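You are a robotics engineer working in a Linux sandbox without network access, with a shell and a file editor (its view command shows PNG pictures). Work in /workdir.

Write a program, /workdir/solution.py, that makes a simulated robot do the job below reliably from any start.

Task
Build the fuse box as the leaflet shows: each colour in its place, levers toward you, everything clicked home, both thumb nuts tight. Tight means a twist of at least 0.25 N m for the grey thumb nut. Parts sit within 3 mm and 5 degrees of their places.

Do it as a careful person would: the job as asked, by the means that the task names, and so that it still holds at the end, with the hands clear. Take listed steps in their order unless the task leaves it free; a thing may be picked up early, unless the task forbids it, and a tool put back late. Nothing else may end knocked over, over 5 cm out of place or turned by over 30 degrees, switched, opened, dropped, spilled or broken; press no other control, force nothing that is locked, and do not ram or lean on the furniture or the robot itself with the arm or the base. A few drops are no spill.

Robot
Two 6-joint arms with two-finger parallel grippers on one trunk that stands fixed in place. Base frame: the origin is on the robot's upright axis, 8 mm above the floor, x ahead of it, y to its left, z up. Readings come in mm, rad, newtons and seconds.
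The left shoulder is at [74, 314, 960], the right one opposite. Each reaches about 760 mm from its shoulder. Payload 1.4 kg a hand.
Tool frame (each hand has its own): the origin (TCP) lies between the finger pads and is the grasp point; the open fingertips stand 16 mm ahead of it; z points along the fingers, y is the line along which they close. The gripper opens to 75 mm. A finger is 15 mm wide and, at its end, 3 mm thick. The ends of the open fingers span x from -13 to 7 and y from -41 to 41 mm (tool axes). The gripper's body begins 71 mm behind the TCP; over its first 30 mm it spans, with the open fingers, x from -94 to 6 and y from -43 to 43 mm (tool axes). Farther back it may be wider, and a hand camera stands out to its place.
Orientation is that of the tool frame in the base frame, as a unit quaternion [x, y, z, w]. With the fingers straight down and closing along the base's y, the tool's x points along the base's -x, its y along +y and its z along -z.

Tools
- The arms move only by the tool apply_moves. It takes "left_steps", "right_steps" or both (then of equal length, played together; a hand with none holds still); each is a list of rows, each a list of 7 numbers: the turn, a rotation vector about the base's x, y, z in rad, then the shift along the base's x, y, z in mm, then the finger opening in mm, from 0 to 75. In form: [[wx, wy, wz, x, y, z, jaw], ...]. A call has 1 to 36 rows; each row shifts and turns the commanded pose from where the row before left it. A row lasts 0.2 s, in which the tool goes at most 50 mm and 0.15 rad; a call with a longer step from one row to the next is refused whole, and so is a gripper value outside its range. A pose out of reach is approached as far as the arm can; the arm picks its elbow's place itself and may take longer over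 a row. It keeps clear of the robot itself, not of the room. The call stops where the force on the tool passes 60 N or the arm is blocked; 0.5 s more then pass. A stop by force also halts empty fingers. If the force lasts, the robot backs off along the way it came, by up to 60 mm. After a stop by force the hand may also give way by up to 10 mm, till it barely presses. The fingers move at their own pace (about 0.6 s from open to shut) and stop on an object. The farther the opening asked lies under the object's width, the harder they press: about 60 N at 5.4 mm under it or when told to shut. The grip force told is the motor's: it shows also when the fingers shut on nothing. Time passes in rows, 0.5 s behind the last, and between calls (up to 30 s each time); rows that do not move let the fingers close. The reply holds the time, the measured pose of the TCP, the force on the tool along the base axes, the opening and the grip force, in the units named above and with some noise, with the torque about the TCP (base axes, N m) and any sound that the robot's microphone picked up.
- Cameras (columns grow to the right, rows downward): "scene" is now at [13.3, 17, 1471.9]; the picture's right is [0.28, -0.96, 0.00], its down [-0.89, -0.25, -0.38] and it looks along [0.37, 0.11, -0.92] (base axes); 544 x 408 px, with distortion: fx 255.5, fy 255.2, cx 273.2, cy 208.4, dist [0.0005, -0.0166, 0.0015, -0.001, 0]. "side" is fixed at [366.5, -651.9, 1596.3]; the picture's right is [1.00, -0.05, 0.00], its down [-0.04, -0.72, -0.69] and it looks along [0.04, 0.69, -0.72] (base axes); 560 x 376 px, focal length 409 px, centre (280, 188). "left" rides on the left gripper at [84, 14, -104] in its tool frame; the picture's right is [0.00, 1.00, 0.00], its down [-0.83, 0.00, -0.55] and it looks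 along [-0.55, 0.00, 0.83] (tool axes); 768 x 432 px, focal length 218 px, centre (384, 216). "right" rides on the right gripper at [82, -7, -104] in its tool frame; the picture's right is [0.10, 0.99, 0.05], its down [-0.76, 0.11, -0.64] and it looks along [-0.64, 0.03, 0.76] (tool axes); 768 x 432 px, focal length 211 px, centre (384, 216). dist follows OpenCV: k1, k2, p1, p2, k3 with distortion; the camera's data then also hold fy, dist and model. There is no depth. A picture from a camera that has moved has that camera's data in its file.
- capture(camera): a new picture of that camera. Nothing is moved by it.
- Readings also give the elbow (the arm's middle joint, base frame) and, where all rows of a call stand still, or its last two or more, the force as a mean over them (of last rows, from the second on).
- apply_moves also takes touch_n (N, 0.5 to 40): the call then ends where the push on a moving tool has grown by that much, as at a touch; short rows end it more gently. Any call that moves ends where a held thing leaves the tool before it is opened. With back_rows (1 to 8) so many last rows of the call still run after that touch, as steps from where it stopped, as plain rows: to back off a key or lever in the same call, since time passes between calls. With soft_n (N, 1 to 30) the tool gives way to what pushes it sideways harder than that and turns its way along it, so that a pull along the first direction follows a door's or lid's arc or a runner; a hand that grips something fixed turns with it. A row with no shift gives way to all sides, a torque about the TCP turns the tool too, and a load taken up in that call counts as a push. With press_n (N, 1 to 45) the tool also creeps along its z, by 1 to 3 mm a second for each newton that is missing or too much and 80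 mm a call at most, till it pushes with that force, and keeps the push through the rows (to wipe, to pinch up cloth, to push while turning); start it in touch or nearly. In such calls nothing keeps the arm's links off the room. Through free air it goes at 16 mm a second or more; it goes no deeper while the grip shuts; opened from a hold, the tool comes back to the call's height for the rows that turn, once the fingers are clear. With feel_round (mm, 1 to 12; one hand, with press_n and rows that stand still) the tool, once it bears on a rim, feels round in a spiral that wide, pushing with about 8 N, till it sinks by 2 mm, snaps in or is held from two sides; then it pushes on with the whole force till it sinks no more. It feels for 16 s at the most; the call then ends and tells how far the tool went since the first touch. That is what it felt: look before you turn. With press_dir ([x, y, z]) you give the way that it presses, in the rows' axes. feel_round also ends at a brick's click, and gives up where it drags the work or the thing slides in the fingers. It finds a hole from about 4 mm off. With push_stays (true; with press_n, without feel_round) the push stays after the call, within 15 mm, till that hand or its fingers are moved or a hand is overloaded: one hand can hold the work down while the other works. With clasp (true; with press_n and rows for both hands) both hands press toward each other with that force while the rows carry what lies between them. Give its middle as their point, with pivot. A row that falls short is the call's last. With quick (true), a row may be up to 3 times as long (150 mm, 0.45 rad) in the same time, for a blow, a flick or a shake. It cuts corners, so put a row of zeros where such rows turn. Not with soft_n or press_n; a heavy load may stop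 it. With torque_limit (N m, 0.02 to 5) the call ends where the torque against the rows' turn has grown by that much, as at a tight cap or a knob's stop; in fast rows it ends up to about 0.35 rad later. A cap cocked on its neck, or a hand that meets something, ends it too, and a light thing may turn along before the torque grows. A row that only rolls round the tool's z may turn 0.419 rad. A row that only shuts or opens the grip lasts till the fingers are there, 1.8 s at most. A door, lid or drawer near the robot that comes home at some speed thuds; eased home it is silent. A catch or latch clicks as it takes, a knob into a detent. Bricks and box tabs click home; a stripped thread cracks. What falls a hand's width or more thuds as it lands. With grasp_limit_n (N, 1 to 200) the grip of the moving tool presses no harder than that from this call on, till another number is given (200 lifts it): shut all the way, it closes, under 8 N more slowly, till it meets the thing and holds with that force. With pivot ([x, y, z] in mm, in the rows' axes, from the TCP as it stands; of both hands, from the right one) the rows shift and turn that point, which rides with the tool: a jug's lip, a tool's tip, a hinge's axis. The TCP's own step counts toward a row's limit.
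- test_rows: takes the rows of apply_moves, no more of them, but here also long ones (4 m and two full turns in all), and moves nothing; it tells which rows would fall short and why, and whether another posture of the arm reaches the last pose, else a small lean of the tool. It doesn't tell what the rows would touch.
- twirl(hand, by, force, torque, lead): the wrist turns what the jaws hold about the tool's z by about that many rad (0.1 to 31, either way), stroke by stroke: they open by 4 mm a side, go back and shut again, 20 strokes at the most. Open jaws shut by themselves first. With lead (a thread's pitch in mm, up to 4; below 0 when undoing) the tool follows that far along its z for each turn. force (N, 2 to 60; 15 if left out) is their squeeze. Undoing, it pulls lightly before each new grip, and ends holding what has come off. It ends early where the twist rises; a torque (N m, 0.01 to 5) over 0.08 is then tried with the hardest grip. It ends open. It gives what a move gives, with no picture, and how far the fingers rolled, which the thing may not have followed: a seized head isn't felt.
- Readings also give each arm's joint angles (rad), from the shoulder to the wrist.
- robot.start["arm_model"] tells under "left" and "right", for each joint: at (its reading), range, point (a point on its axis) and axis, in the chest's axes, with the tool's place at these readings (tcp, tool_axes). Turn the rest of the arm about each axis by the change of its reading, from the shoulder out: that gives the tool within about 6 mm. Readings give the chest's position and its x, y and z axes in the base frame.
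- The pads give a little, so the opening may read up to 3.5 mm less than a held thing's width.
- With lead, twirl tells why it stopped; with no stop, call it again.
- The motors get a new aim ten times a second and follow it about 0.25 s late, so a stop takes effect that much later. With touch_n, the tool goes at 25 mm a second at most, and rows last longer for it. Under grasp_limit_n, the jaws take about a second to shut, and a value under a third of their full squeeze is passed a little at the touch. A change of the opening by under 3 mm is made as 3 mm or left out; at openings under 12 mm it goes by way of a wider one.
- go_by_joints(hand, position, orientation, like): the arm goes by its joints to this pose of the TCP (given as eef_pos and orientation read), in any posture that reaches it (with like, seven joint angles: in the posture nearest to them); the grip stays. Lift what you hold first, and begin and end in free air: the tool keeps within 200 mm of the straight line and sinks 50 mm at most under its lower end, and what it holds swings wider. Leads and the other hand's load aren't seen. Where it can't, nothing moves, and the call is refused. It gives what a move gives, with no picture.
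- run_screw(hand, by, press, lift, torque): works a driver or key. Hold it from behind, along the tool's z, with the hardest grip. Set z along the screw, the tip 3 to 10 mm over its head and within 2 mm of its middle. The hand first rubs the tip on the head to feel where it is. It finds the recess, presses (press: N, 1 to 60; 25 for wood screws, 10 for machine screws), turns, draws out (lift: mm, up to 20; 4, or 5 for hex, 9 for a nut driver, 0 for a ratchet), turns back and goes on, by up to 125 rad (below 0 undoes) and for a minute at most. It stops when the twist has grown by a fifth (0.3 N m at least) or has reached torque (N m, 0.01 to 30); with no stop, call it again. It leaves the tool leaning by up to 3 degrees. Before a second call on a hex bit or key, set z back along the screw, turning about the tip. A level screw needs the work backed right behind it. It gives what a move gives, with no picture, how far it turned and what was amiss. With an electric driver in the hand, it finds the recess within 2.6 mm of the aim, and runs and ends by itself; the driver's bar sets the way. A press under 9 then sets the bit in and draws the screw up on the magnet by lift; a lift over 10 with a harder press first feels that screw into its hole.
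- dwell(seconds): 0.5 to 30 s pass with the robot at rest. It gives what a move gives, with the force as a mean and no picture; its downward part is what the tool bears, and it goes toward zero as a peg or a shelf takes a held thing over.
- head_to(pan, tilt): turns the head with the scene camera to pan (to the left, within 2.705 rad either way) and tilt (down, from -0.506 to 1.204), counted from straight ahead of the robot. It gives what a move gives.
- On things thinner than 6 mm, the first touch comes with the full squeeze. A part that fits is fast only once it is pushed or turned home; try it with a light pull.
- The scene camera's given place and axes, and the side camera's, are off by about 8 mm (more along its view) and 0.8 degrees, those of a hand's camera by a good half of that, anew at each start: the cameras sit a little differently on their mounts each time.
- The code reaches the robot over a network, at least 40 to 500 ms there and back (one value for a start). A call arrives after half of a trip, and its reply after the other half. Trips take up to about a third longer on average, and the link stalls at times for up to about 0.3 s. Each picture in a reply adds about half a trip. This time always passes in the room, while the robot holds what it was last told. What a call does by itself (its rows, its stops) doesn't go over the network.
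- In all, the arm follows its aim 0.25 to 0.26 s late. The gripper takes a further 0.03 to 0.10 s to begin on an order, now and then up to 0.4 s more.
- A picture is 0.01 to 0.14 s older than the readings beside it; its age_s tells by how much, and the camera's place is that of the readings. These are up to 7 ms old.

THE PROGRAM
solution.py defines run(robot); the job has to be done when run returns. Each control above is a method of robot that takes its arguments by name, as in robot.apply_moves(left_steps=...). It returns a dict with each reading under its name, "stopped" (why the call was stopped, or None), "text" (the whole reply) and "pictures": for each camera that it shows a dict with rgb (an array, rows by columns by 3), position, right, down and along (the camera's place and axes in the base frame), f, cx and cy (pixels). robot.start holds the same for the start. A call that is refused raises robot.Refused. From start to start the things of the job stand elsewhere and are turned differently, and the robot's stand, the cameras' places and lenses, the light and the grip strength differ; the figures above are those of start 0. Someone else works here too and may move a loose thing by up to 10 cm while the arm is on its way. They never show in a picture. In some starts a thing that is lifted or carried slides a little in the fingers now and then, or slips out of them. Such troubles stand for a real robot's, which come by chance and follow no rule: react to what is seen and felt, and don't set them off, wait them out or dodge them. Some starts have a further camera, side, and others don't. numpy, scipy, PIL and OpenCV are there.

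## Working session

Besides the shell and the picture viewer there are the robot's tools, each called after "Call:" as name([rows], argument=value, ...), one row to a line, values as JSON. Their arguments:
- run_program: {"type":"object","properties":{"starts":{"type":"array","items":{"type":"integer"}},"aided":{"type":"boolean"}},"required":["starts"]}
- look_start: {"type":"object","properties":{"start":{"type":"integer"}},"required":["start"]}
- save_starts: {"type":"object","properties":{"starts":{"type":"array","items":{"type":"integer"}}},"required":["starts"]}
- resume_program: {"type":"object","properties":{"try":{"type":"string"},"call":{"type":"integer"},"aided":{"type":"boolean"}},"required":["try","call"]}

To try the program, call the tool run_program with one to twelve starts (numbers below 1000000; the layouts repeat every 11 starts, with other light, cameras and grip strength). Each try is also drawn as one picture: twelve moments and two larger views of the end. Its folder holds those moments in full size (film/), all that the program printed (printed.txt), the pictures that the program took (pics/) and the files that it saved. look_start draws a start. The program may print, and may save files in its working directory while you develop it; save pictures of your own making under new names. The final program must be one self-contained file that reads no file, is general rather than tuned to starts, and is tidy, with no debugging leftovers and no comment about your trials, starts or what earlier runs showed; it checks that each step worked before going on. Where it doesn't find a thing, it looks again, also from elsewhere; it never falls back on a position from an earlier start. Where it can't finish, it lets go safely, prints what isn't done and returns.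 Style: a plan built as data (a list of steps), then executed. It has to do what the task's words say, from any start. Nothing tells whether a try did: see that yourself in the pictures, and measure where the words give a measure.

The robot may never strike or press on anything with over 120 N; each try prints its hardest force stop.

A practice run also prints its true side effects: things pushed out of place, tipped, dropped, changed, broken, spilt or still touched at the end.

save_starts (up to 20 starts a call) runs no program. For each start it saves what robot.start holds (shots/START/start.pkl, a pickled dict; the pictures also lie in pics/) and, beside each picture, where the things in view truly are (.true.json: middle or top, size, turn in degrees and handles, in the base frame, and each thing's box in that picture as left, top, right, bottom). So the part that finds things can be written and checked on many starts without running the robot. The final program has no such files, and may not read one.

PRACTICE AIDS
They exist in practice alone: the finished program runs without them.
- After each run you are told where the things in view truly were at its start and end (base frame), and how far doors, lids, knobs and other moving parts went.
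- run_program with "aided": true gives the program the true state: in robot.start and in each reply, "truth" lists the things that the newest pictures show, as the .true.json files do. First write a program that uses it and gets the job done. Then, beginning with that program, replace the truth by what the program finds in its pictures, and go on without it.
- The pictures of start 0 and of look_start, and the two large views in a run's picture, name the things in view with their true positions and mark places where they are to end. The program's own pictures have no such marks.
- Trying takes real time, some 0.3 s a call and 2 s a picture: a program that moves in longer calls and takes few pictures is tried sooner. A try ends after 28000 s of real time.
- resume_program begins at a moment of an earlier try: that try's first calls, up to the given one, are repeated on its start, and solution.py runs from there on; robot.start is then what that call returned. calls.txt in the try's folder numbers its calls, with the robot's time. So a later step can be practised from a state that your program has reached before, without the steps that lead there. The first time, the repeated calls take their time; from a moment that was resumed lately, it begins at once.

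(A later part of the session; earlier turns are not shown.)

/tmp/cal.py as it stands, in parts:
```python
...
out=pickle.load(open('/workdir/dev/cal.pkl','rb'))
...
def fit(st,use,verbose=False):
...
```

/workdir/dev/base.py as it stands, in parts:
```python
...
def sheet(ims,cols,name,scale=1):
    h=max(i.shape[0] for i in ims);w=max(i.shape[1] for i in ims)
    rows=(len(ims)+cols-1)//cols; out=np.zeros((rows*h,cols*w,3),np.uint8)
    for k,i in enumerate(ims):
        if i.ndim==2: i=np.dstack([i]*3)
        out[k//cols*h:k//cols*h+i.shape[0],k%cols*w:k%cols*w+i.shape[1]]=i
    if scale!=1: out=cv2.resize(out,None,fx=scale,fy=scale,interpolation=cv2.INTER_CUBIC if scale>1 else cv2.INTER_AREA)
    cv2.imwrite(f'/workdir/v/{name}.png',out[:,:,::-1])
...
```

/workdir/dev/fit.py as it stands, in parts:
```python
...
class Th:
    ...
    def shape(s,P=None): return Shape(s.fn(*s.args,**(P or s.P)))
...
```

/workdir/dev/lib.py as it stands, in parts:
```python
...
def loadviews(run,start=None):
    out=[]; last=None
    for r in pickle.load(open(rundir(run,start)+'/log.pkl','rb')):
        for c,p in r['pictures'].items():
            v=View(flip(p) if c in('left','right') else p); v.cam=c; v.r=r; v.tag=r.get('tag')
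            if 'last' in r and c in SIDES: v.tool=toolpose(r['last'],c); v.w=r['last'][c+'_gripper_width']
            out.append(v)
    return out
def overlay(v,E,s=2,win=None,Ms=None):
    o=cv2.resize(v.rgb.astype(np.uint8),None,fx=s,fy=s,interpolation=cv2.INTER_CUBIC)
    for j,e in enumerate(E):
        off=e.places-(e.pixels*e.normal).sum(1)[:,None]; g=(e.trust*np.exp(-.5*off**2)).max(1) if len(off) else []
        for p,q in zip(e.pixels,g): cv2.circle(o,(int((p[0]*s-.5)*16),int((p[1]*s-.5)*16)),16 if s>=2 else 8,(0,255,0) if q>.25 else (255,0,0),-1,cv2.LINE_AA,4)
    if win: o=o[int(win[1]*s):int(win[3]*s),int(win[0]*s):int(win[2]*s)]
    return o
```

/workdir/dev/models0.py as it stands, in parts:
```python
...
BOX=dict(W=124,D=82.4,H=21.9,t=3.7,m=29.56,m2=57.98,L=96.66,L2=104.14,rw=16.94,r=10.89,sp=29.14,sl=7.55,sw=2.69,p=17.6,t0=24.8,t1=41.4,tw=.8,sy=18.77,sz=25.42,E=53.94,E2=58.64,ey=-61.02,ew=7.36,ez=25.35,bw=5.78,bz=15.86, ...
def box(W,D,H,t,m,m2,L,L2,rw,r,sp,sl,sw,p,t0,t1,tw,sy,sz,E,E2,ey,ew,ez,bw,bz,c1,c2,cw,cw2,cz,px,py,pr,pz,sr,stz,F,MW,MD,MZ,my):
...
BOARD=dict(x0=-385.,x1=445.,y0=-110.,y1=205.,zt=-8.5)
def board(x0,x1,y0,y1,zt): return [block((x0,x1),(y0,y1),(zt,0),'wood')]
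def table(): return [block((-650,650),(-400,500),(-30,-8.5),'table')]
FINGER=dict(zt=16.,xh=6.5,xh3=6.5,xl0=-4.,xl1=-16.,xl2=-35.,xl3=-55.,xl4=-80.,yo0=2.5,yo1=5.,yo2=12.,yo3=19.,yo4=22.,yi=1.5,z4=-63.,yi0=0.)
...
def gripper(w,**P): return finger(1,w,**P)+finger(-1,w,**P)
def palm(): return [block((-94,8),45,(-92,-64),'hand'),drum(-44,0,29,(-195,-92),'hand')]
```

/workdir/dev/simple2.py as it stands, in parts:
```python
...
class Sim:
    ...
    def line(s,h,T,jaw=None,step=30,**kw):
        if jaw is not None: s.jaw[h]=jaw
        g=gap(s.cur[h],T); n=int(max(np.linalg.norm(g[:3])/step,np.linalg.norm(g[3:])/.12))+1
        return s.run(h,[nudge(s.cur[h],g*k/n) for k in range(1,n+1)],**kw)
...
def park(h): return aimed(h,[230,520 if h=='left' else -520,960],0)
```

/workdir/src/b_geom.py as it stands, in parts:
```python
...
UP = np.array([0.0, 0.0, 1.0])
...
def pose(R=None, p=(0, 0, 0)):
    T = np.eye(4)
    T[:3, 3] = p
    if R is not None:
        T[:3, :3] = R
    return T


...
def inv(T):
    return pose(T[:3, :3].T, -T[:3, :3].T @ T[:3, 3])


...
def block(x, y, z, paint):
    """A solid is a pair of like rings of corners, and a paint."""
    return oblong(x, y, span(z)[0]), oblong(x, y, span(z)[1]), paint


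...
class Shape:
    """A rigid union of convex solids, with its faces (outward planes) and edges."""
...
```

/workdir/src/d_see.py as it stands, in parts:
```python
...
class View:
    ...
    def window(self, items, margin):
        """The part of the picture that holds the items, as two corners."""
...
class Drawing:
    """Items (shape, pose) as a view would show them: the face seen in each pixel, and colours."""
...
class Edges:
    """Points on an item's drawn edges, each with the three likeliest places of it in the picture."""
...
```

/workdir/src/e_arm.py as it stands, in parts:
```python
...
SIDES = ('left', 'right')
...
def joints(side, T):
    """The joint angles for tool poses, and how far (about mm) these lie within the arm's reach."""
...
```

View /workdir/v/a.png

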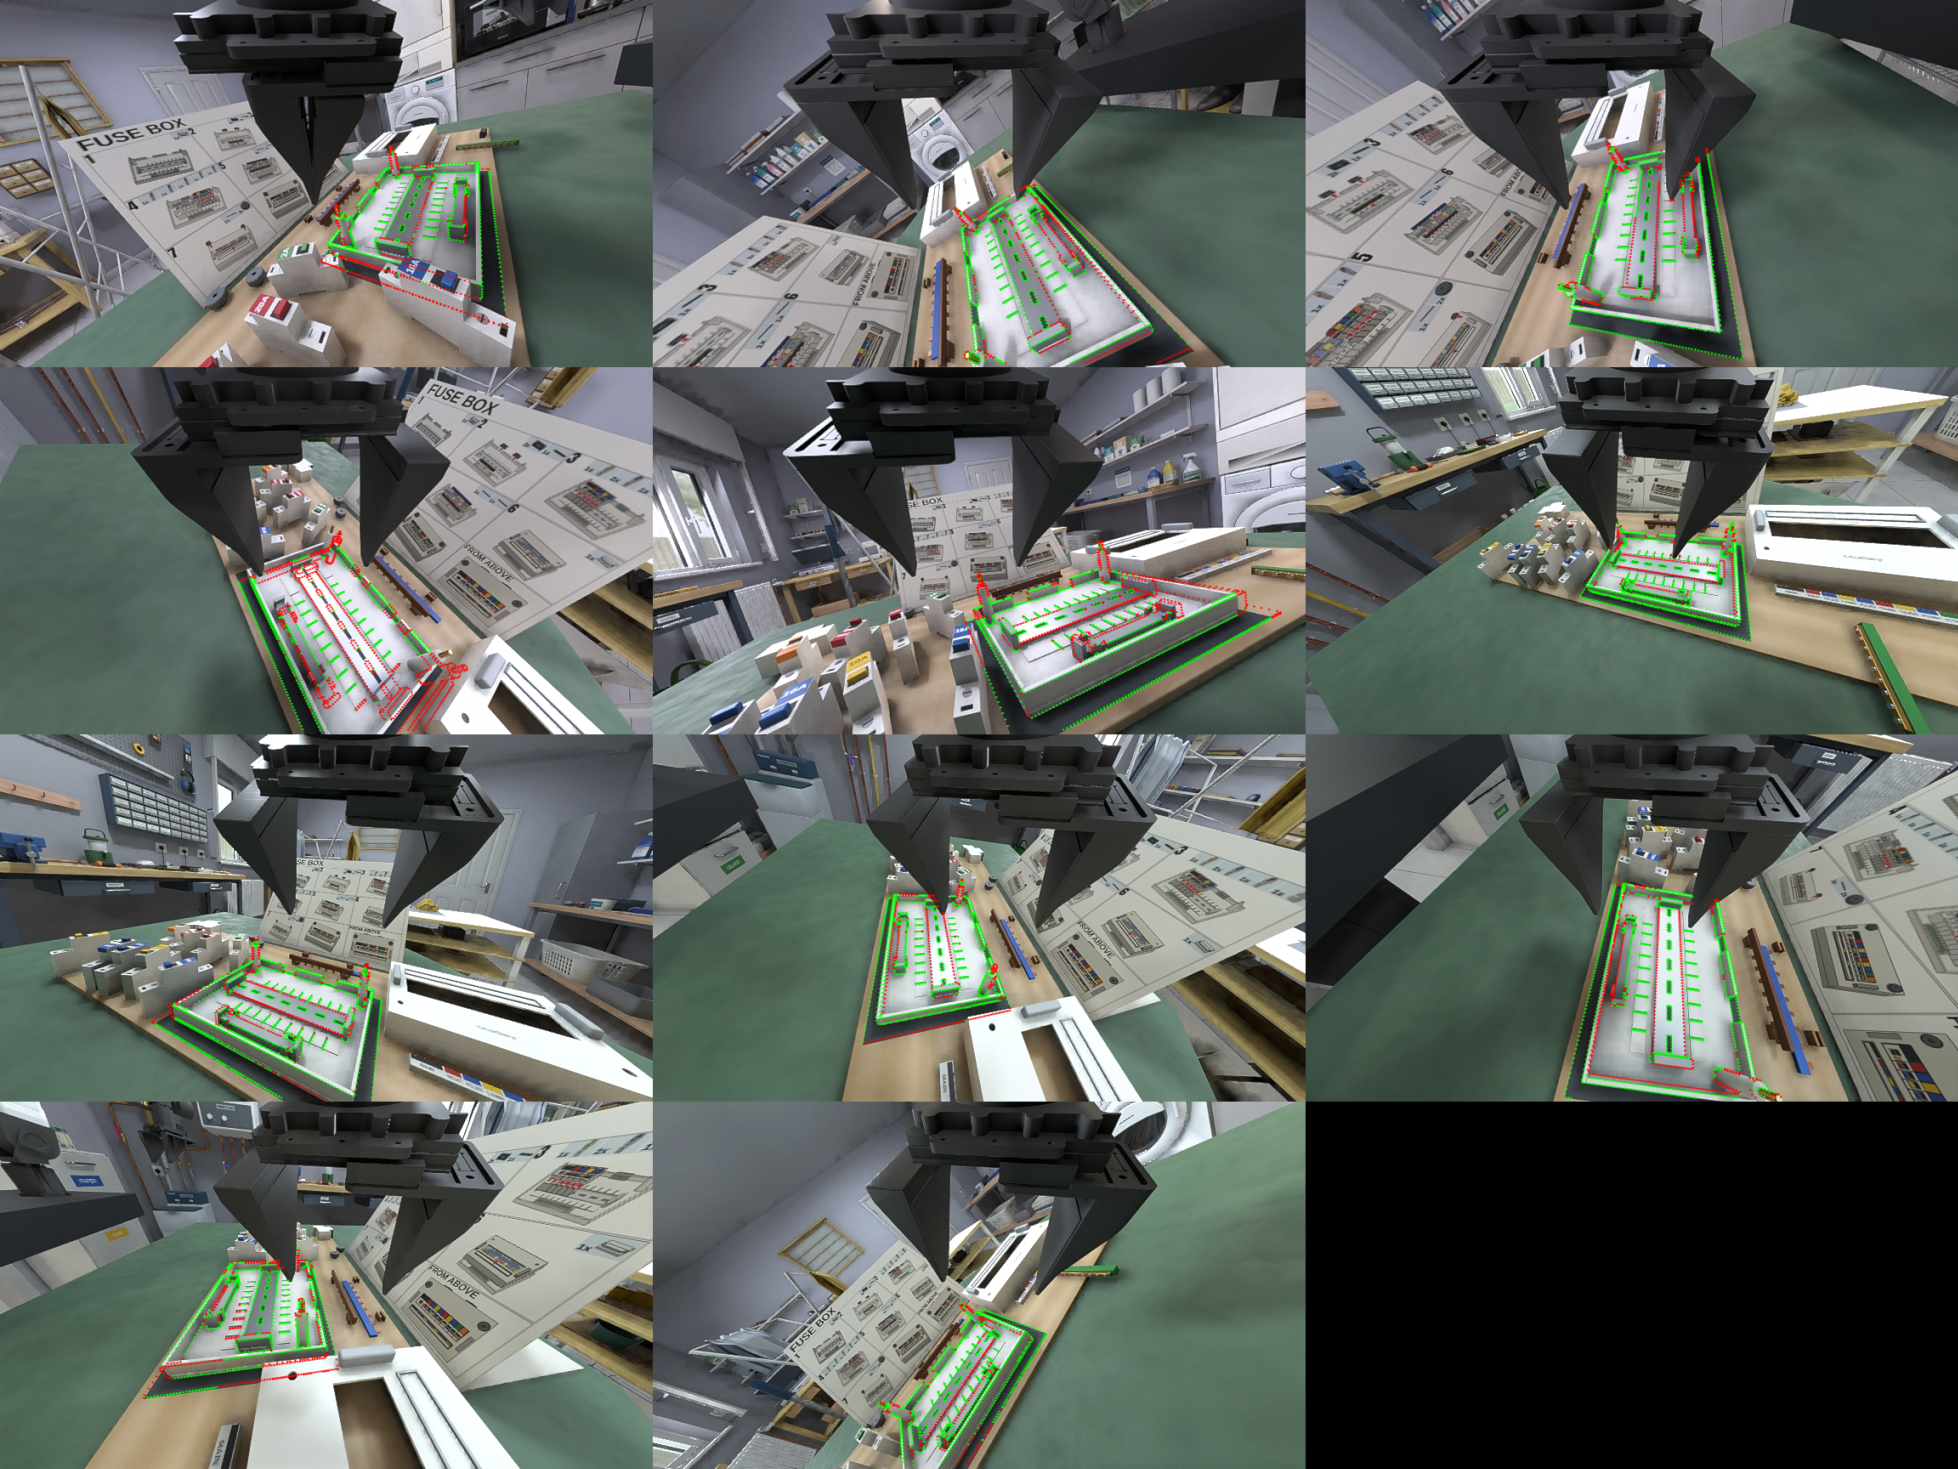

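```bash
cd /workdir && cat >> dev/base.py <<'E'
def plot(series,title='',w=320,h=260,ylim=None):
    im=np.full((h,w,3),255,np.uint8); X=np.concatenate([s[0] for s in series]); Y=np.concatenate([s[1] for s in series])
    x0,x1=X.min(),X.max()+1e-9; y0,y1=ylim or (Y.min(),Y.max()+1e-9)
    f=lambda x,y:(int(10+(x-x0)/(x1-x0)*(w-20)),int(h-15-(y-y0)/(y1-y0)*(h-30)))
    cv2.line(im,f(x0,0),f(x1,0),(200,200,200)); cv2.line(im,f(0,y0),f(0,y1),(200,200,200))
    for k,(x,y) in enumerate(series):
        c=tuple(int(a) for a in cv2.cvtColor(np.uint8([[[k*47%180,255,200]]]),cv2.COLOR_HSV2RGB)[0,0])
        for a,b in zip(x,y): cv2.circle(im,f(a,b),2,c,-1)
    cv2.putText(im,f'{title} x {x0:.2f}..{x1:.2f} y {y0:.1f}..{y1:.1f}',(3,11),0,.4,(0,0,0)); cv2.rectangle(im,(0,0),(w-1,h-1),(0,0,0)); return im
E
cat > /tmp/a.py <<'E'
exec(open('/tmp/cal.py').read())
S=[[[] for j in range(6)] for i in range(3)]
for st in out:
    rec,F=fit(st,['off','mount'],True); allr=out[st][2]
    for h in SIDES:
        D=[];Q=[];M=[];TA=[]
        for r,(g,C) in zip(rec,F):
            if r['cam']!=h: continue
            q,P,A,tau=r['k']; J=np.r_[np.cross(A,C[:3,3]-P).T,A.T]; WJ=r['W']@J
            d=np.linalg.solve(WJ.T@WJ+np.eye(6)/.02**2,WJ.T@r['W']@g); i=[id(a) for a in allr].index(id(r))
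            qp=joints(h,allr[i-1]['tool'])[0] if i and allr[i-1]['cam']==h else joints(h,park(h))[0]
            D.append(np.degrees(d)); Q.append(q); M.append(q-qp); TA.append(tau)
        D,Q,M,TA=map(np.array,(D,Q,M,TA))
        for j in range(6):
            S[0][j].append((Q[:,j],D[:,j])); S[1][j].append((M[:,j],D[:,j])); S[2][j].append((TA[:,j],D[:,j]))
sheet([plot(S[i][j],['q','move','tau'][i]+str(j+1),ylim=(-1.2,1.2)) for i in range(3) for j in range(6)],6,'a')
E
python /tmp/a.py
```

```text
1 ['off', 'mount'] 31 rms [1.55 1.26 1.89] [0.29 0.42 0.19] box [ 7.2 -8.5 -2.3] scale 0.0042
    left off [-0.9 -0.4  0.7 -1.5  1.3 -0.6] mount [ 1.9 -1.2 -6.3] [-0.2  0.   0.4] comp [0. 0. 0. 0. 0. 0.] back [0. 0. 0. 0. 0. 0.]
    right off [-1.2  0.6 -0.   2.   0.3 -2.1] mount [ 0.   2.2 -6.4] [-0.3 -0.2 -0.2] comp [0. 0. 0. 0. 0. 0.] back [0. 0. 0. 0. 0. 0.]
3 ['off', 'mount'] 38 rms [2.05 1.36 2.25] [0.37 0.51 0.28] box [-1.4 26.6  4.1] scale -0.0003
    left off [ 3.2  0.7 -0.3  5.2  0.5  1.6] mount [-1.2  3.   6.8] [ 0.6 -0.1  0.2] comp [0. 0. 0. 0. 0. 0.] back [0. 0. 0. 0. 0. 0.]
    right off [ 2.3 -0.2 -0.2 -2.  -0.2  1.2] mount [-0.4 -4.2 -1.5] [-0.4  0.5 -0.2] comp [0. 0. 0. 0. 0. 0.] back [0. 0. 0. 0. 0. 0.]
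4 ['off', 'mount'] 35 rms [1.99 1.24 2.2 ] [0.32 0.61 0.2 ] box [-11.  -20.5   7.2] scale 0.0074
    left off [-1.5  0.3  0.2 -1.6 -1.1 -3.8] mount [ 0.7 -3.2  3.4] [ 0.7 -0.1 -0.4] comp [0. 0. 0. 0. 0. 0.] back [0. 0. 0. 0. 0. 0.]
    right off [-1.   0.7 -0.2  2.6  1.9  0.1] mount [-2.6  2.7 -5.1] [ 0.6 -0.2 -0.5] comp [0. 0. 0. 0. 0. 0.] back [0. 0. 0. 0. 0. 0.]
7 ['off', 'mount'] 31 rms [1.76 1.13 1.75] [0.24 0.56 0.17] box [23.9 17.1  1.7] scale -0.0011
    left off [2.7 0.3 0.1 1.3 2.1 3. ] mount [ 0.9 -5.2 -2.1] [0.  0.5 0.4] comp [0. 0. 0. 0. 0. 0.] back [0. 0. 0. 0. 0. 0.]
    right off [ 1.5  0.5 -0.5 -2.3 -0.1 -1.1] mount [ 5.7 -1.2 -4.4] [-0.1  0.6  0.7] comp [0. 0. 0. 0. 0. 0.] back [0. 0. 0. 0. 0. 0.]
10 ['off', 'mount'] 39 rms [2.01 1.34 2.42] [0.36 0.61 0.22] box [-14.9  -1.2   8.4] scale 0.0064
    left off [ 0.7 -0.3 -0.2  2.5  1.4 -0.2] mount [ 0.7  3.5 -6. ] [0.4 0.1 0. ] comp [0. 0. 0. 0. 0. 0.] back [0. 0. 0. 0. 0. 0.]
    right off [-1.3 -0.2  0.2  2.5 -3.1 -2.1] mount [ 4.4 -0.9 -2.7] [0.6 0.4 0.4] comp [0. 0. 0. 0. 0. 0.] back [0. 0. 0. 0. 0. 0.]
6 ['off', 'mount'] 35 rms [1.34 1.09 1.77] [0.31 0.38 0.24] box [-5.4  3.7  4.5] scale 0.0072
    left off [ 0.5 -0.6 -0.1  3.3  0.4 -0.9] mount [ 2.3  0.  -7.5] [0.6 0.2 0.2] comp [0. 0. 0. 0. 0. 0.] back [0. 0. 0. 0. 0. 0.]
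    right off [ 0.9  0.3 -0.6  2.1  2.3 -4.8] mount [ 1.7 -3.   4.1] [ 0.4 -0.3 -0.2] comp [0. 0. 0. 0. 0. 0.] back [0. 0. 0. 0. 0. 0.]
```

View /workdir/v/a.png

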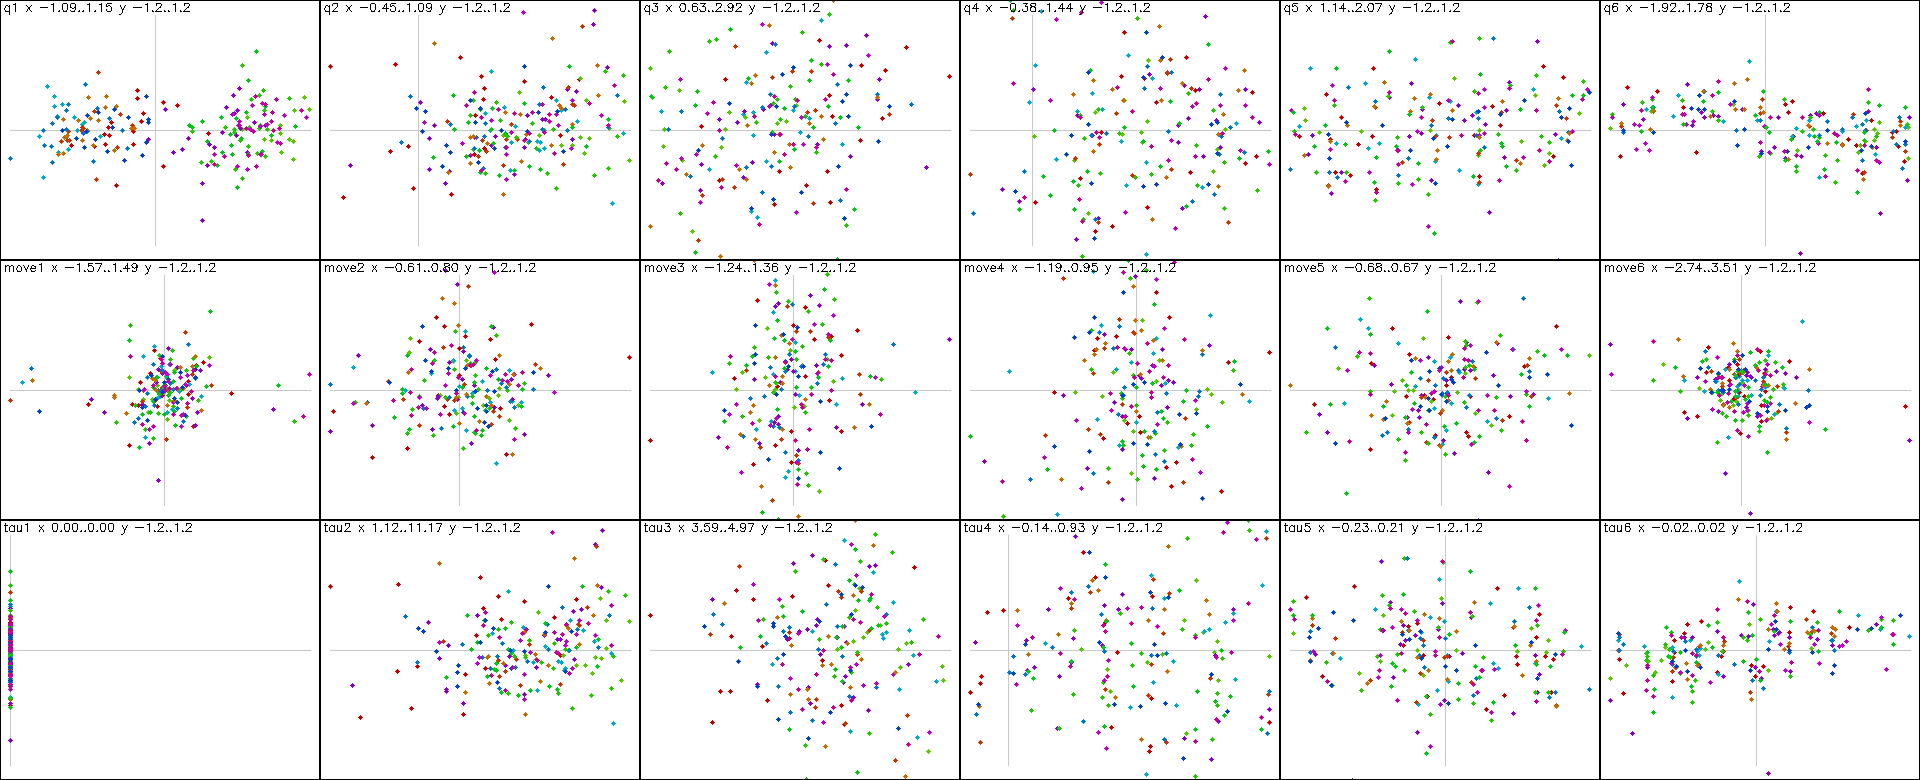

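```bash
cd /workdir && cat > /tmp/a.py <<'E'
exec(open('/tmp/cal.py').read())
for st in (1,10):
    rec,F=fit(st,['off','mount','comp','back'],True); T=out[st][0]
    for r,(g,C) in zip(rec,F):
        q,P,A,tau=r['k']; J=np.r_[np.cross(A,C[:3,3]-P).T,A.T]; sd=np.sqrt(np.diag(np.linalg.inv(r['info'])))
        at=lambda p:(g[:3]+np.cross(g[3:],p-C[:3,3])).round(1)
        print(r['cam'][0],q.round(2),'d',np.degrees(np.linalg.solve(J,g)).round(1),'rot',np.degrees(g[3:]).round(1),'tcp',at(r['tool'][:3,3]),'box',at(T[:3,3]),'sd',sd[:3].max().round(1),np.degrees(sd[3:].max()).round(2))
    print(np.round(np.degrees(q-np.array(r['last'][r['cam']+'_joint angles'])[[0,1,3,4,5,6]]),2))
E
python /tmp/a.py
```

```text
1 ['off', 'mount', 'comp', 'back'] 31 rms [1.46 1.24 1.62] [0.26 0.31 0.16] box [ 3.6 -7.3  2.7] scale -0.0021
    left off [-0.9 -2.3  1.1 -1.   1.3 -0.7] mount [ 1.6 -2.2 -5.8] [-0.2  0.1  0.3] comp [-0.    0.17  0.01  0.1  -2.01  0.13] back [ 0.   -0.15  0.07  0.06  0.21  0.29]
    right off [-0.8 -0.2 -1.1  2.3  0.3 -1.9] mount [-0.1  2.1 -5.1] [-0.2 -0.2 -0.2] comp [-0.    0.04  0.24  0.16 -0.96  0.29] back [ 0.   -0.01 -0.07  0.14  0.15  0.59]
l [-0.17  0.34  2.02  0.42  1.96 -1.01] d [-0.2 -0.4  0.3 -0.2 -0.6  0.1] rot [ 0.5 -0.4 -0.1] tcp [-0.6  0.   0.2] box [0.3 1.  1.1] sd 0.9 0.19
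l [ 0.16  0.34  2.01  0.56  1.99 -1.71] d [ 0.3  0.5 -1.   1.3  0.3  0.5] rot [-0.3  0.5 -0.3] tcp [0.3 1.1 1. ] box [-1.1  0.5  1.2] sd 1.1 0.22
l [-0.14 -0.14  2.23  0.75  1.6  -1.33] d [ 0.3  0.4 -0.6  0.6  0.3  0.3] rot [-0.2  0.4 -0. ] tcp [0.6 0.7 1. ] box [-0.7  0.2  0.1] sd 1.3 0.2
l [ 0.05 -0.05  2.24  0.48  1.4   0.33] d [ 0.3  0.   0.7 -1.1  0.6  0.4] rot [-0.3 -0.3 -0.3] tcp [ 0.5  0.3 -2.6] box [ 0.8 -1.  -1.4] sd 0.9 0.16
l [-0.09  0.17  1.93  0.7   1.26  0.24] d [ 0.1 -0.7  1.2 -1.1  0.4  0.3] rot [-0.3 -0.5 -0.2] tcp [-1.2  0.2 -1.2] box [ 0.  -0.8 -0.3] sd 0.7 0.16
l [-0.33  0.34  1.59  0.93  1.3   0.71] d [ 0.1  0.6 -1.1  0.8  0.2  0.2] rot [ 0.   0.4 -0.1] tcp [ 1.6 -0.4  1.1] box [ 0.3 -0.4  1.2] sd 1.3 0.26
l [-0.35  0.29  2.    0.96  1.27  1.12] d [-0.1 -0.3  0.5 -0.5  0.  -0.3] rot [-0.1 -0.3  0.1] tcp [-1.1 -0.5 -0.9] box [-0.2 -0.5 -0.3] sd 1.1 0.26
l [-0.35  0.3   1.99  0.68  1.4   1.61] d [ 0.   0.2 -0.5  0.5 -0.  -0. ] rot [0.1 0.2 0.1] tcp [0.5 0.  0.8] box [0.1 0.3 0.7] sd 0.8 0.17
l [-0.1   0.33  1.83  0.54  1.77  1.56] d [ 0.2  0.5 -0.5  0.3  0.3  0.1] rot [-0.2  0.3 -0. ] tcp [ 0.9  0.1 -1.2] box [ 0.1 -0.5 -0.8] sd 0.6 0.15
l [-0.14  0.22  1.87  0.53  1.79  1.31] d [ 0.4  1.  -1.8  1.5  0.1  0.2] rot [0.1 0.7 0.2] tcp [3.  2.3 0.6] box [0.8 2.4 1.1] sd 0.9 0.18
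l [-0.17 -0.02  2.43  0.29  1.72  1.71] d [-0.1 -0.5  0.6 -0.5 -0.1 -0.3] rot [-0.1 -0.3  0.2] tcp [-1.2  0.1  0.3] box [-0.4  0.1  0.7] sd 0.7 0.18
l [ 0.06 -0.38  2.59  0.02  1.73  1.19] d [-0.5 -0.4  0.6 -0.5 -0.7 -0.4] rot [ 0.1 -0.2  0.3] tcp [-1.4 -1.  -0.8] box [-0.1 -0.3 -0.9] sd 0.8 0.17
l [-0.29 -0.45  2.92 -0.23  1.41  1.02] d [-1.   1.   0.2 -1.2 -1.3 -0.1] rot [ 0.7 -0.3  0.1] tcp [ 0.4 -1.6 -1.3] box [ 1.   0.2 -1.5] sd 0.7 0.15
l [ 0.39 -0.12  2.41  0.38  1.93  0.28] d [ 0.1  0.9 -0.  -0.9  0.6  0.2] rot [-0.4 -0.3 -0.4] tcp [ 2.6 -0.2 -2.6] box [ 2.2 -1.8 -1.2] sd 0.9 0.15
l [-0.37  0.69  1.16  1.33  1.36  0.34] d [-0.2 -0.  -0.1  0.1 -0.1 -0.1] rot [ 0.1 -0.1 -0. ] tcp [-0.2 -0.8  0.8] box [ 0.2 -0.5  0.9] sd 1.0 0.21
l [-0.63  0.83  1.02  1.35  1.33 -0.86] d [-0.3 -0.1  0.8 -0.8 -0.6 -0.4] rot [ 0.4 -0.5  0.1] tcp [-0.2 -0.3 -2.8] box [ 0.7  0.6 -1.3] sd 1.1 0.18
l [-0.39  0.74  1.21  1.29  1.17 -1.79] d [-0.1 -0.6  1.2 -0.7  0.  -0.4] rot [-0.1 -0.3  0.3] tcp [-1.7 -0.3 -0.9] box [-1.5 -0.7 -1.1] sd 0.6 0.15
l [-0.45  0.55  1.62  0.99  1.29  1.63] d [-0.2  0.3 -0.3  0.3 -0.3 -0.2] rot [0.4 0.1 0.1] tcp [-0.2 -0.4 -0.5] box [-0.4  0.5 -0.3] sd 0.7 0.15
r [0.94 0.53 1.67 0.34 1.95 0.39] d [-0.2  0.5 -0.  -0.7 -0.2 -0.3] rot [ 0.1 -0.1  0.1] tcp [ 2.1  0.8 -2.7] box [ 1.9  1.2 -2.3] sd 0.9 0.16
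r [0.93 0.44 1.75 0.25 1.73 1.14] d [-0.   0.   0.2 -0.3 -0.2 -0.2] rot [0.1 0.  0.2] tcp [-0.4  0.1 -0.8] box [-0.9  0.7 -0.7] sd 1.0 0.17
r [1.02 0.62 1.61 0.01 1.58 1.77] d [-0.2 -0.1  0.2 -0.2 -0.1 -0.2] rot [ 0.  -0.2  0. ] tcp [ 1.  -1.1  0.4] box [ 1.6 -0.9  0.8] sd 1.7 0.26
r [0.81 0.74 1.36 0.55 1.37 1.34] d [-0.1 -0.2  0.2 -0.1 -0.1 -0. ] rot [ 0.1  0.  -0. ] tcp [ 0.1 -0.8  0.9] box [ 0.2 -0.7  1. ] sd 0.9 0.17
r [0.86 0.88 1.21 0.38 1.19 1.17] d [-0.1 -0.3  0.2  0.1  0.1 -0.1] rot [-0.1 -0.1 -0.2] tcp [ 0.9 -1.6  0.7] box [ 1.1 -2.1  0.7] sd 0.9 0.18
r [0.65 0.84 1.18 0.55 1.24 1.76] d [ 0.  -0.2 -0.1  0.3 -0.   0.1] rot [ 0.   0.1 -0.1] tcp [-0.6  0.1  1.7] box [-0.8  0.2  1.8] sd 0.9 0.19
r [1.11 0.87 0.88 0.69 1.9  1.37] d [ 0.4  0.7 -1.1  0.5  0.5  0.1] rot [-0.3 -0.3 -0. ] tcp [-1.5  2.5 -1.1] box [-0.6  1.6 -0.5] sd 1.2 0.18
r [0.99 0.86 0.86 1.12 1.86 1.4 ] d [-0.1 -0.2  0.6 -0.3 -0.1  0.1] rot [ 0.1  0.1 -0.1] tcp [ 0.3 -0.7 -0.5] box [ 0.2 -0.5 -0.4] sd 1.0 0.16
r [0.92 1.09 0.63 1.1  1.73 1.34] d [ 0.  -1.   2.  -1.2 -0.   0. ] rot [ 0.2 -0.1  0. ] tcp [-0.8 -0.4 -0.2] box [-0.6 -0.   0.1] sd 0.6 0.12
r [1.03 1.07 0.74 0.66 1.65 1.23] d [ 0.2  0.2 -0.2 -0.   0.6 -0. ] rot [-0.3 -0.4 -0.1] tcp [-0.1  0.5 -1.6] box [ 0.8 -0.4 -0.9] sd 0.8 0.15
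r [ 0.68  0.84  0.96  0.7   1.19 -0.4 ] d [ 0.1  1.1 -2.2  1.5  0.2  0.1] rot [-0.4  0.3 -0.1] tcp [0.9 1.7 0. ] box [ 0.2  0.5 -0.7] sd 0.8 0.16
r [ 1.03  0.8   1.24  0.66  1.93 -1.92] d [-0.3 -0.2  0.2 -0.1 -0.3 -0.2] rot [ 0.1  0.2 -0. ] tcp [ 1.4 -1.4  0.1] box [ 1.  -1.   0.2] sd 1.3 0.26
r [ 1.15  0.99  0.75  1.17  2.04 -1.41] d [ 0.2  0.4 -0.7  0.5  0.2  0.1] rot [-0.2 -0.1  0.1] tcp [-1.3  1.3 -0.2] box [-1.2  0.7 -0.4] sd 1.7 0.32
[-0.05 -0.06  0.09 -0.09  0.06  0.  ]
10 ['off', 'mount', 'comp', 'back'] 39 rms [1.89 1.27 2.23] [0.33 0.51 0.19] box [-18.5  -1.3  14.2] scale 0.0001
    left off [ 0.5 -1.9 -1.7  3.1  1.4 -0.5] mount [ 0.8  2.7 -5.5] [0.4 0.1 0. ] comp [-0.    0.11  0.43 -0.41  0.05  0.3 ] back [ 0.   -0.12 -0.1   0.09  0.03  0.64]
    right off [-1.  -2.3  0.3  3.1 -3.1 -1.9] mount [ 4.3 -0.6 -1.6] [0.6 0.4 0.3] comp [ 0.    0.17 -0.02  0.59 -2.02  0.26] back [-0.   -0.14  0.02  0.02  0.24  0.57]
l [-0.43  0.44  1.54  0.72  1.52 -0.26] d [ 0.1 -0.8  1.3 -1.3  0.1  0.2] rot [-0.3 -0.6 -0.1] tcp [-0.6  0.7  0.1] box [ 1.1 -0.5  1.1] sd 0.7 0.15
l [-0.51  0.54  1.44  0.81  1.27  0.28] d [-0.1 -0.5  0.8 -0.7 -0.2 -0.2] rot [-0.1 -0.5  0.2] tcp [-0.4  0.2  0.1] box [ 1.3 -0.1  0.6] sd 0.8 0.2
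l [-0.73  0.69  1.41  1.13  1.26  1.21] d [-0.3 -0.2  0.7 -0.7 -0.5 -0.6] rot [ 0.2 -0.6  0.2] tcp [-1.2 -0.3 -1.1] box [ 0.5  0.6 -0.5] sd 0.9 0.21
l [-0.69  0.73  1.32  0.91  1.41  1.66] d [ 0.1  0.3 -0.6  0.7  0.3  0. ] rot [-0.   0.5 -0. ] tcp [-0.  -0.  -0.3] box [-1.1 -0.1 -0.5] sd 0.7 0.17
l [-0.5   0.69  1.17  0.77  1.8   1.32] d [ 0.4  1.4 -2.3  1.7  0.5 -0. ] rot [-0.   0.9  0.2] tcp [ 3.1  1.4 -1.5] box [ 0.2  1.2 -0.9] sd 0.9 0.21
l [-0.47  0.45  1.7   0.48  1.73  0.95] d [-0.2  0.3 -0.6  0.6 -0.1 -0.1] rot [ 0.1  0.3 -0.1] tcp [-0.2 -1.3  0.3] box [-1. -1.  0.] sd 0.6 0.16
l [-0.54  0.09  2.37 -0.12  1.19 -0.22] d [-0.3  1.   0.2 -1.8 -0.5  0.6] rot [ 0.5 -0.6 -0.2] tcp [ 2.5 -1.3 -3.3] box [ 3.5 -0.6 -3.4] sd 0.6 0.11
l [-0.38  0.16  2.03  0.37  1.43 -0.38] d [ 0.2 -0.3  1.3 -1.9  0.4  0.4] rot [-0.4 -0.8 -0.4] tcp [ 0.6  0.1 -2.2] box [ 1.8 -1.5 -0.2] sd 0.7 0.13
l [-0.18  0.29  1.94  0.37  2.01 -0.07] d [-0.  -0.1  0.2 -0.2 -0.1 -0. ] rot [ 0.1 -0.1  0. ] tcp [-0.2  0.2 -0.5] box [ 0.1  0.4 -0.5] sd 0.8 0.15
l [-0.68  0.27  1.85  0.55  1.86 -0.03] d [-0.1  0.2 -0.3  0.4 -0.4  0. ] rot [0.5 0.1 0.1] tcp [-0.   0.4 -0.6] box [-0.2  1.9 -0.6] sd 0.7 0.13
l [-0.31  0.27  1.95  0.25  1.6   0.53] d [-0.3 -0.3 -0.3  0.7 -0.4  0.1] rot [ 0.4  0.  -0.1] tcp [-0.9 -0.5  2.5] box [-1.3  0.6  1.4] sd 0.7 0.16
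l [-0.68  0.53  1.59  0.37  1.6  -0.69] d [-0.3  0.2 -0.4  0.6 -0.4 -0. ] rot [ 0.5  0.1 -0. ] tcp [-1.2 -0.7 -0.4] box [-1.5  0.5  0.1] sd 0.5 0.1
l [-0.37  0.56  1.38  1.13  1.65 -0.77] d [ 0.3 -0.1  0.2 -0.3  0.2  0.3] rot [-0.3 -0.1 -0. ] tcp [ 1.   1.5 -0.5] box [1.2 0.7 0.1] sd 1.0 0.18
l [-0.49  0.8   1.04  1.15  1.53 -1.43] d [ 0.1 -0.2  0.2 -0.2  0.3 -0.1] rot [-0.3  0.   0.1] tcp [ 0.1 -0.1  0.7] box [ 0.1 -0.9  0.8] sd 0.7 0.16
l [-0.58  0.36  1.7   0.78  1.58 -1.39] d [ 0.   0.1 -0.5  0.5  0.3  0. ] rot [-0.2  0.3 -0.1] tcp [-0.1 -0.8  1.4] box [-0.9 -1.4  0.9] sd 1.2 0.19
l [-0.29  0.74  1.37  0.77  1.97 -1.78] d [ 0.2 -0.1 -0.1  0.5  0.3 -0. ] rot [-0.2  0.4  0.2] tcp [-0.4  1.6  1. ] box [-1.3  1.2  1.2] sd 0.7 0.16
l [-0.16  0.93  0.92  1.24  2.   -0.37] d [ 0.1 -0.1  0.4 -0.2 -0.1  0.1] rot [0.1 0.  0. ] tcp [-0.5  0.7 -0.8] box [-0.6  0.9 -1. ] sd 0.9 0.2
l [-0.66  0.93  0.64  1.28  1.32  0.76] d [ 0.1  2.8 -5.1  3.   0.3 -0. ] rot [0.1 0.7 0. ] tcp [ 2.2 -1.3 -0.8] box [-0.3 -0.8 -0.8] sd 1.3 0.25
r [ 0.25  0.32  2.    0.07  1.41 -0.13] d [ 0.1 -0.3  0.4 -0.6 -0.3  0.1] rot [ 0.4 -0.4  0.2] tcp [-0.6  1.6  1.1] box [-0.4  2.5  2.4] sd 0.5 0.1
r [0.34 0.42 1.86 0.11 1.25 0.01] d [ 0.1 -0.7  1.1 -1.   0.1  0. ] rot [ 0.2 -0.6  0. ] tcp [-1.7 -0.1  1.1] box [-0.4  0.3  1.5] sd 0.4 0.09
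r [0.46 0.18 2.08 0.25 1.4  0.38] d [-0.4  0.6  0.  -0.8 -0.7 -0.3] rot [ 0.4 -0.   0.3] tcp [ 2.3  0.  -2.6] box [ 1.8  1.6 -1.8] sd 0.8 0.13
r [0.64 0.25 1.93 0.27 1.8  0.24] d [-0.  -0.1  1.5 -2.2 -0.1 -0.3] rot [ 0.4 -0.7  0.3] tcp [ 0.6  0.1 -3.6] box [ 2.4  1.5 -2. ] sd 0.6 0.11
r [0.5  0.32 1.85 0.33 1.81 0.32] d [-0.2 -0.3  0.5 -0.4 -0.3 -0.1] rot [ 0.3 -0.1  0.1] tcp [-0.4 -0.8  0.2] box [-0.2 -0.   1. ] sd 0.5 0.08
r [0.38 0.39 1.88 0.67 1.31 0.87] d [-0.2 -0.   0.1 -0.  -0.2 -0. ] rot [ 0.2  0.1 -0.1] tcp [ 0.  -0.4  0.2] box [-0.  -0.1  0.4] sd 0.8 0.13
r [0.27 0.5  1.74 0.35 1.22 1.73] d [-0.  -0.7  0.3  0.2 -0.1  0.3] rot [ 0.3 -0.  -0.2] tcp [-1.2 -0.3  3.8] box [-0.8  0.5  4.3] sd 0.8 0.18
r [0.75 0.55 1.66 0.25 1.64 1.22] d [ 0.8  0.   0.6 -1.   1.6  0.1] rot [-0.6 -1.1 -0.3] tcp [-1.5  2.3 -2.3] box [ 0.8  0.4 -0.3] sd 0.6 0.12
r [0.56 0.57 1.38 0.78 1.8  0.64] d [-0.2 -0.5  0.7 -0.5 -0.1 -0.1] rot [ 0.2 -0.2 -0. ] tcp [-0.  -1.1  0.6] box [ 0.6 -0.5  1. ] sd 0.4 0.09
r [0.6  0.87 0.98 0.89 1.29 0.66] d [ 0.  -0.7  0.9 -0.5  0.6  0.2] rot [-0.3 -0.4 -0.4] tcp [ 0.  -1.4  1.2] box [ 1.  -2.5  1.8] sd 0.4 0.1
r [0.55 0.63 1.25 0.93 1.15 0.05] d [-0.1 -0.6  1.4 -1.2  0.3  0. ] rot [-0.  -0.4 -0.2] tcp [ 0.1 -1.6 -2.1] box [ 1.6 -2.  -1.4] sd 0.6 0.14
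r [ 0.49  0.78  0.98  1.06  1.51 -0.77] d [ 0.1  1.1 -2.4  1.6  0.2  0.2] rot [-0.2  0.3 -0.2] tcp [1.2 1.6 1.5] box [0.6 0.9 1.1] sd 0.8 0.17
r [ 0.82  0.8   1.    1.25  1.45 -0.59] d [ 0.3  0.1  0.3 -0.2  0.8  0.4] rot [-0.6 -0.4 -0.2] tcp [-0.2 -0.2 -1.4] box [ 1.  -2.4 -0.4] sd 0.5 0.12
r [ 0.86  0.98  0.65  1.43  2.02 -0.03] d [-0.  -0.1  0.6 -0.3  0.2  0.3] rot [-0.1 -0.1 -0.3] tcp [-0.1 -0.7 -1.2] box [ 0.4 -1.5 -1. ] sd 0.9 0.18
r [ 0.61  0.72  1.15  0.55  1.59 -1.4 ] d [-0.6  2.3 -3.7  2.6 -1.   0.1] rot [ 0.   1.4 -0.1] tcp [ 5.9 -0.6 -4.2] box [ 0.7 -0.3 -2.4] sd 0.9 0.19
r [ 1.04  0.45  1.82  0.56  2.05 -1.53] d [ 0.2  0.2 -0.1  0.4  0.3  0.1] rot [-0.6  0.   0. ] tcp [-1.1 -0.4 -0.9] box [-1.1 -1.7 -1.1] sd 0.7 0.13
r [ 0.69  0.19  2.14 -0.08  1.73 -1.02] d [ 0.7  0.2  0.5 -0.9  1.  -0.2] rot [-0.5 -0.6  0. ] tcp [-1.9  2.1 -1.4] box [ 0.1  0.7 -1.5] sd 0.7 0.15
r [ 0.69  0.26  2.19 -0.14  1.47  0.73] d [-0.3  0.1 -0.9  1.6 -0.2 -0.3] rot [-0.5  0.5  0.1] tcp [ 1.2 -1.   0.7] box [-0.  -1.9 -0.6] sd 0.7 0.11
r [ 0.79  0.39  2.06 -0.22  1.54  0.6 ] d [-0.2  0.2 -1.4  2.2 -0.4 -0. ] rot [-0.6  0.9  0.1] tcp [ 1.2 -0.1  1.1] box [-0.8 -1.3 -0.3] sd 0.4 0.08
r [0.57 0.08 2.22 0.13 1.71 1.13] d [-0.2  0.  -0.2  0.1 -0.4 -0.5] rot [-0.   0.1  0.4] tcp [ 0.3 -0.4  0.3] box [-0.6  0.3  0.1] sd 0.6 0.11
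r [0.67 0.38 1.62 0.83 1.86 1.41] d [ 0.2  0.3 -0.6  0.5  0.2  0.4] rot [-0.1  0.  -0.2] tcp [0.2 1.6 0.5] box [0.4 0.8 0.3] sd 0.6 0.12
[ 0.    0.1  -0.21  0.15  0.05  0.03]
```

```bash
cd /workdir && cat > /tmp/a.py <<'E'
exec(open('/tmp/cal.py').read())
from scipy.optimize import minimize
data=[]
for st in out:
    rec,F=fit(st,['off','mount']); allr=out[st][2]
    for h in SIDES:
        L=[]
        for r,(g,C) in zip(rec,F):
            if r['cam']!=h: continue
            q,P,A,tau=r['k']; J=np.r_[np.cross(A,C[:3,3]-P).T,A.T]; i=[id(a) for a in allr].index(id(r))
            qp=joints(h,allr[i-1]['tool'])[0] if i and allr[i-1]['cam']==h else joints(h,park(h))[0]
            R=C[:3,:3]; Z=np.zeros((3,3)); M=np.block([[R*3,Z],[Z,R*.01]]); p=C[:3,3]-out[st][0][:3,3]
            Bx=np.c_[np.eye(6)[:,:3]*10,np.r_[np.cross(UP,p),UP]*.02,np.r_[p,0,0,0]*.005]
            L.append((g,J,q,q-qp,tau,np.c_[J*.02,M,Bx],np.linalg.inv(r['info'])))
        data.append(L)
pickle.dump(data,open('/tmp/d.pkl','wb'))
E
python /tmp/a.py >/dev/null; cat > /tmp/b.py <<'E'
import numpy as np,pickle
from scipy.linalg import block_diag,cho_factor,cho_solve
from scipy.optimize import minimize
np.set_printoptions(precision=3,suppress=True,linewidth=160)
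D=[]
for L in pickle.load(open('/tmp/d.pkl','rb')):
    g,J,q,mv,tau,X,N=[np.array(a) for a in zip(*L)]; X=X.reshape(-1,X.shape[2])
    D.append((g.ravel(),J,q,mv,tau,X@X.T,block_diag(*N)))
def nll(kern,ns=1.):
    t=0
    for g,J,q,mv,tau,K0,N in D:
        K=K0+N*ns
        for j in range(6):
            k=kern(j,q[:,j],mv[:,j],tau[:,j]); v=J[:,:,j].ravel(); K=K+np.kron(k,np.ones((6,6)))*np.outer(v,v)
        c=cho_factor(K); t+=.5*g@cho_solve(c,g)+np.log(np.diag(c[0])).sum()
    return t
d=np.pi/180
def opt(name,mk,x0):
    r=minimize(lambda x:nll(lambda j,q,m,t:mk(np.exp(x),j,q,m,t),np.exp(x[0])),np.log(x0),method='L-BFGS-B',options=dict(maxiter=15)); print(name,round(r.fun,1),np.exp(r.x),flush=True); return np.exp(r.x)
I=lambda q:np.eye(len(q))
x=opt('white',lambda x,j,q,m,t:I(q)*(x[1+j]*d)**2,[1.]+[.2]*6)
w=x[1:]
base=nll(lambda j,q,m,t:I(q)*(w[j]*d)**2,x[0])
for jj in range(6):
    o=[]
    for name,f in [('move',lambda q,m,t:np.outer(np.sign(m),np.sign(m))),('sgntau',lambda q,m,t:np.outer(np.sign(t),np.sign(t))),('tau',lambda q,m,t:np.outer(t-t.mean(),t-t.mean())/(t.var()+1e-9))]+[(k,lambda q,m,t,k=k:np.cos(k*(q[:,None]-q))) for k in (1,2,3,4,5,6,7,8,9,10,12,14,16,18,20,24,30,40)]:
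        o.append(f"{name}:{base-nll(lambda j,q,m,t:(I(q)*(w[j]*d)**2 if j!=jj else (I(q)*.5+f(q,m,t)*.7)*(w[j]*d)**2),x[0]):.0f}")
    print(jj+1,' '.join(o),flush=True)
E
OMP_NUM_THREADS=1 python /tmp/b.py
```

```text
white -2261.9 [11.937  0.101  0.049  0.014  0.031  0.09   0.112]
1 move:-11 sgntau:-10 tau:-10 1:-10 2:-12 3:-13 4:-15 5:-16 6:-17 7:-19 8:-20 9:-21 10:-22 12:-23 14:-24 16:-24 18:-23 20:-21 24:-16 30:-15 40:-17
2 move:-1 sgntau:-2 tau:3 1:-2 2:-1 3:-0 4:0 5:-0 6:-0 7:-1 8:-1 9:-1 10:-2 12:-5 14:-8 16:-6 18:-4 20:-5 24:-11 30:-2 40:-4
3 move:1 sgntau:0 tau:2 1:0 2:1 3:2 4:2 5:2 6:2 7:1 8:-0 9:-1 10:-0 12:1 14:1 16:-1 18:1 20:-0 24:-1 30:-2 40:-0
4 move:-2 sgntau:2 tau:-1 1:-0 2:2 3:5 4:6 5:5 6:5 7:4 8:3 9:0 10:-2 12:-1 14:-1 16:-4 18:-4 20:-4 24:-3 30:-0 40:1
5 move:-5 sgntau:-3 tau:-5 1:-1 2:-2 3:-2 4:-2 5:-2 6:-0 7:1 8:2 9:3 10:3 12:-0 14:-4 16:-7 18:-7 20:-7 24:-7 30:-2 40:0
6 move:-5 sgntau:5 tau:9 1:5 2:4 3:-4 4:-1 5:-3 6:-8 7:-7 8:-8 9:-8 10:-6 12:-7 14:-7 16:-6 18:-7 20:-8 24:-7 30:-5 40:-5
```

```bash
cd /workdir && cat > /tmp/a.py <<'E'
exec(open('/workdir/dev/fit.py').read())
out=pickle.load(open('/workdir/dev/cal.pkl','rb'))
FINGER.update(xl0=-4,xl1=-17,xl2=-33,xl3=-48,xl4=-80,yo0=2.5,yo1=4,yo2=9,yo3=18,yo4=21)
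def hand(w): return Shape(gripper(w,**FINGER)+palm()+[block((-20,8),(-w/2-22,w/2+22),(-78,-60),'hand')])
st=6
T,sc,rec=out[st]; V=[v for v in loadviews(8,st) if v.tag=='box']; W=[]
for v,r in zip(V,rec):
    if r['q']>.365:
        v.pose=inv(T)@r['pose']; v.pose[:3,3]/=sc; W.append(v)
B=Shape(box(**BOX)); G=Shape(board(**BOARD)+table()); ims=[]
for v in W[2::9]:
    d=Drawing(v,[(B,np.eye(4)),(G,np.eye(4))]); e=Edges(d,0,2); lo,hi=v.window([(B,np.eye(4))],5)
    ims.append(overlay(v,[e],3,(lo[0],lo[1],min(hi[0],lo[0]+330),min(hi[1],lo[1]+230))))
sheet(ims,2,'a')
E
python /tmp/a.py
```

```text
(no output)
```

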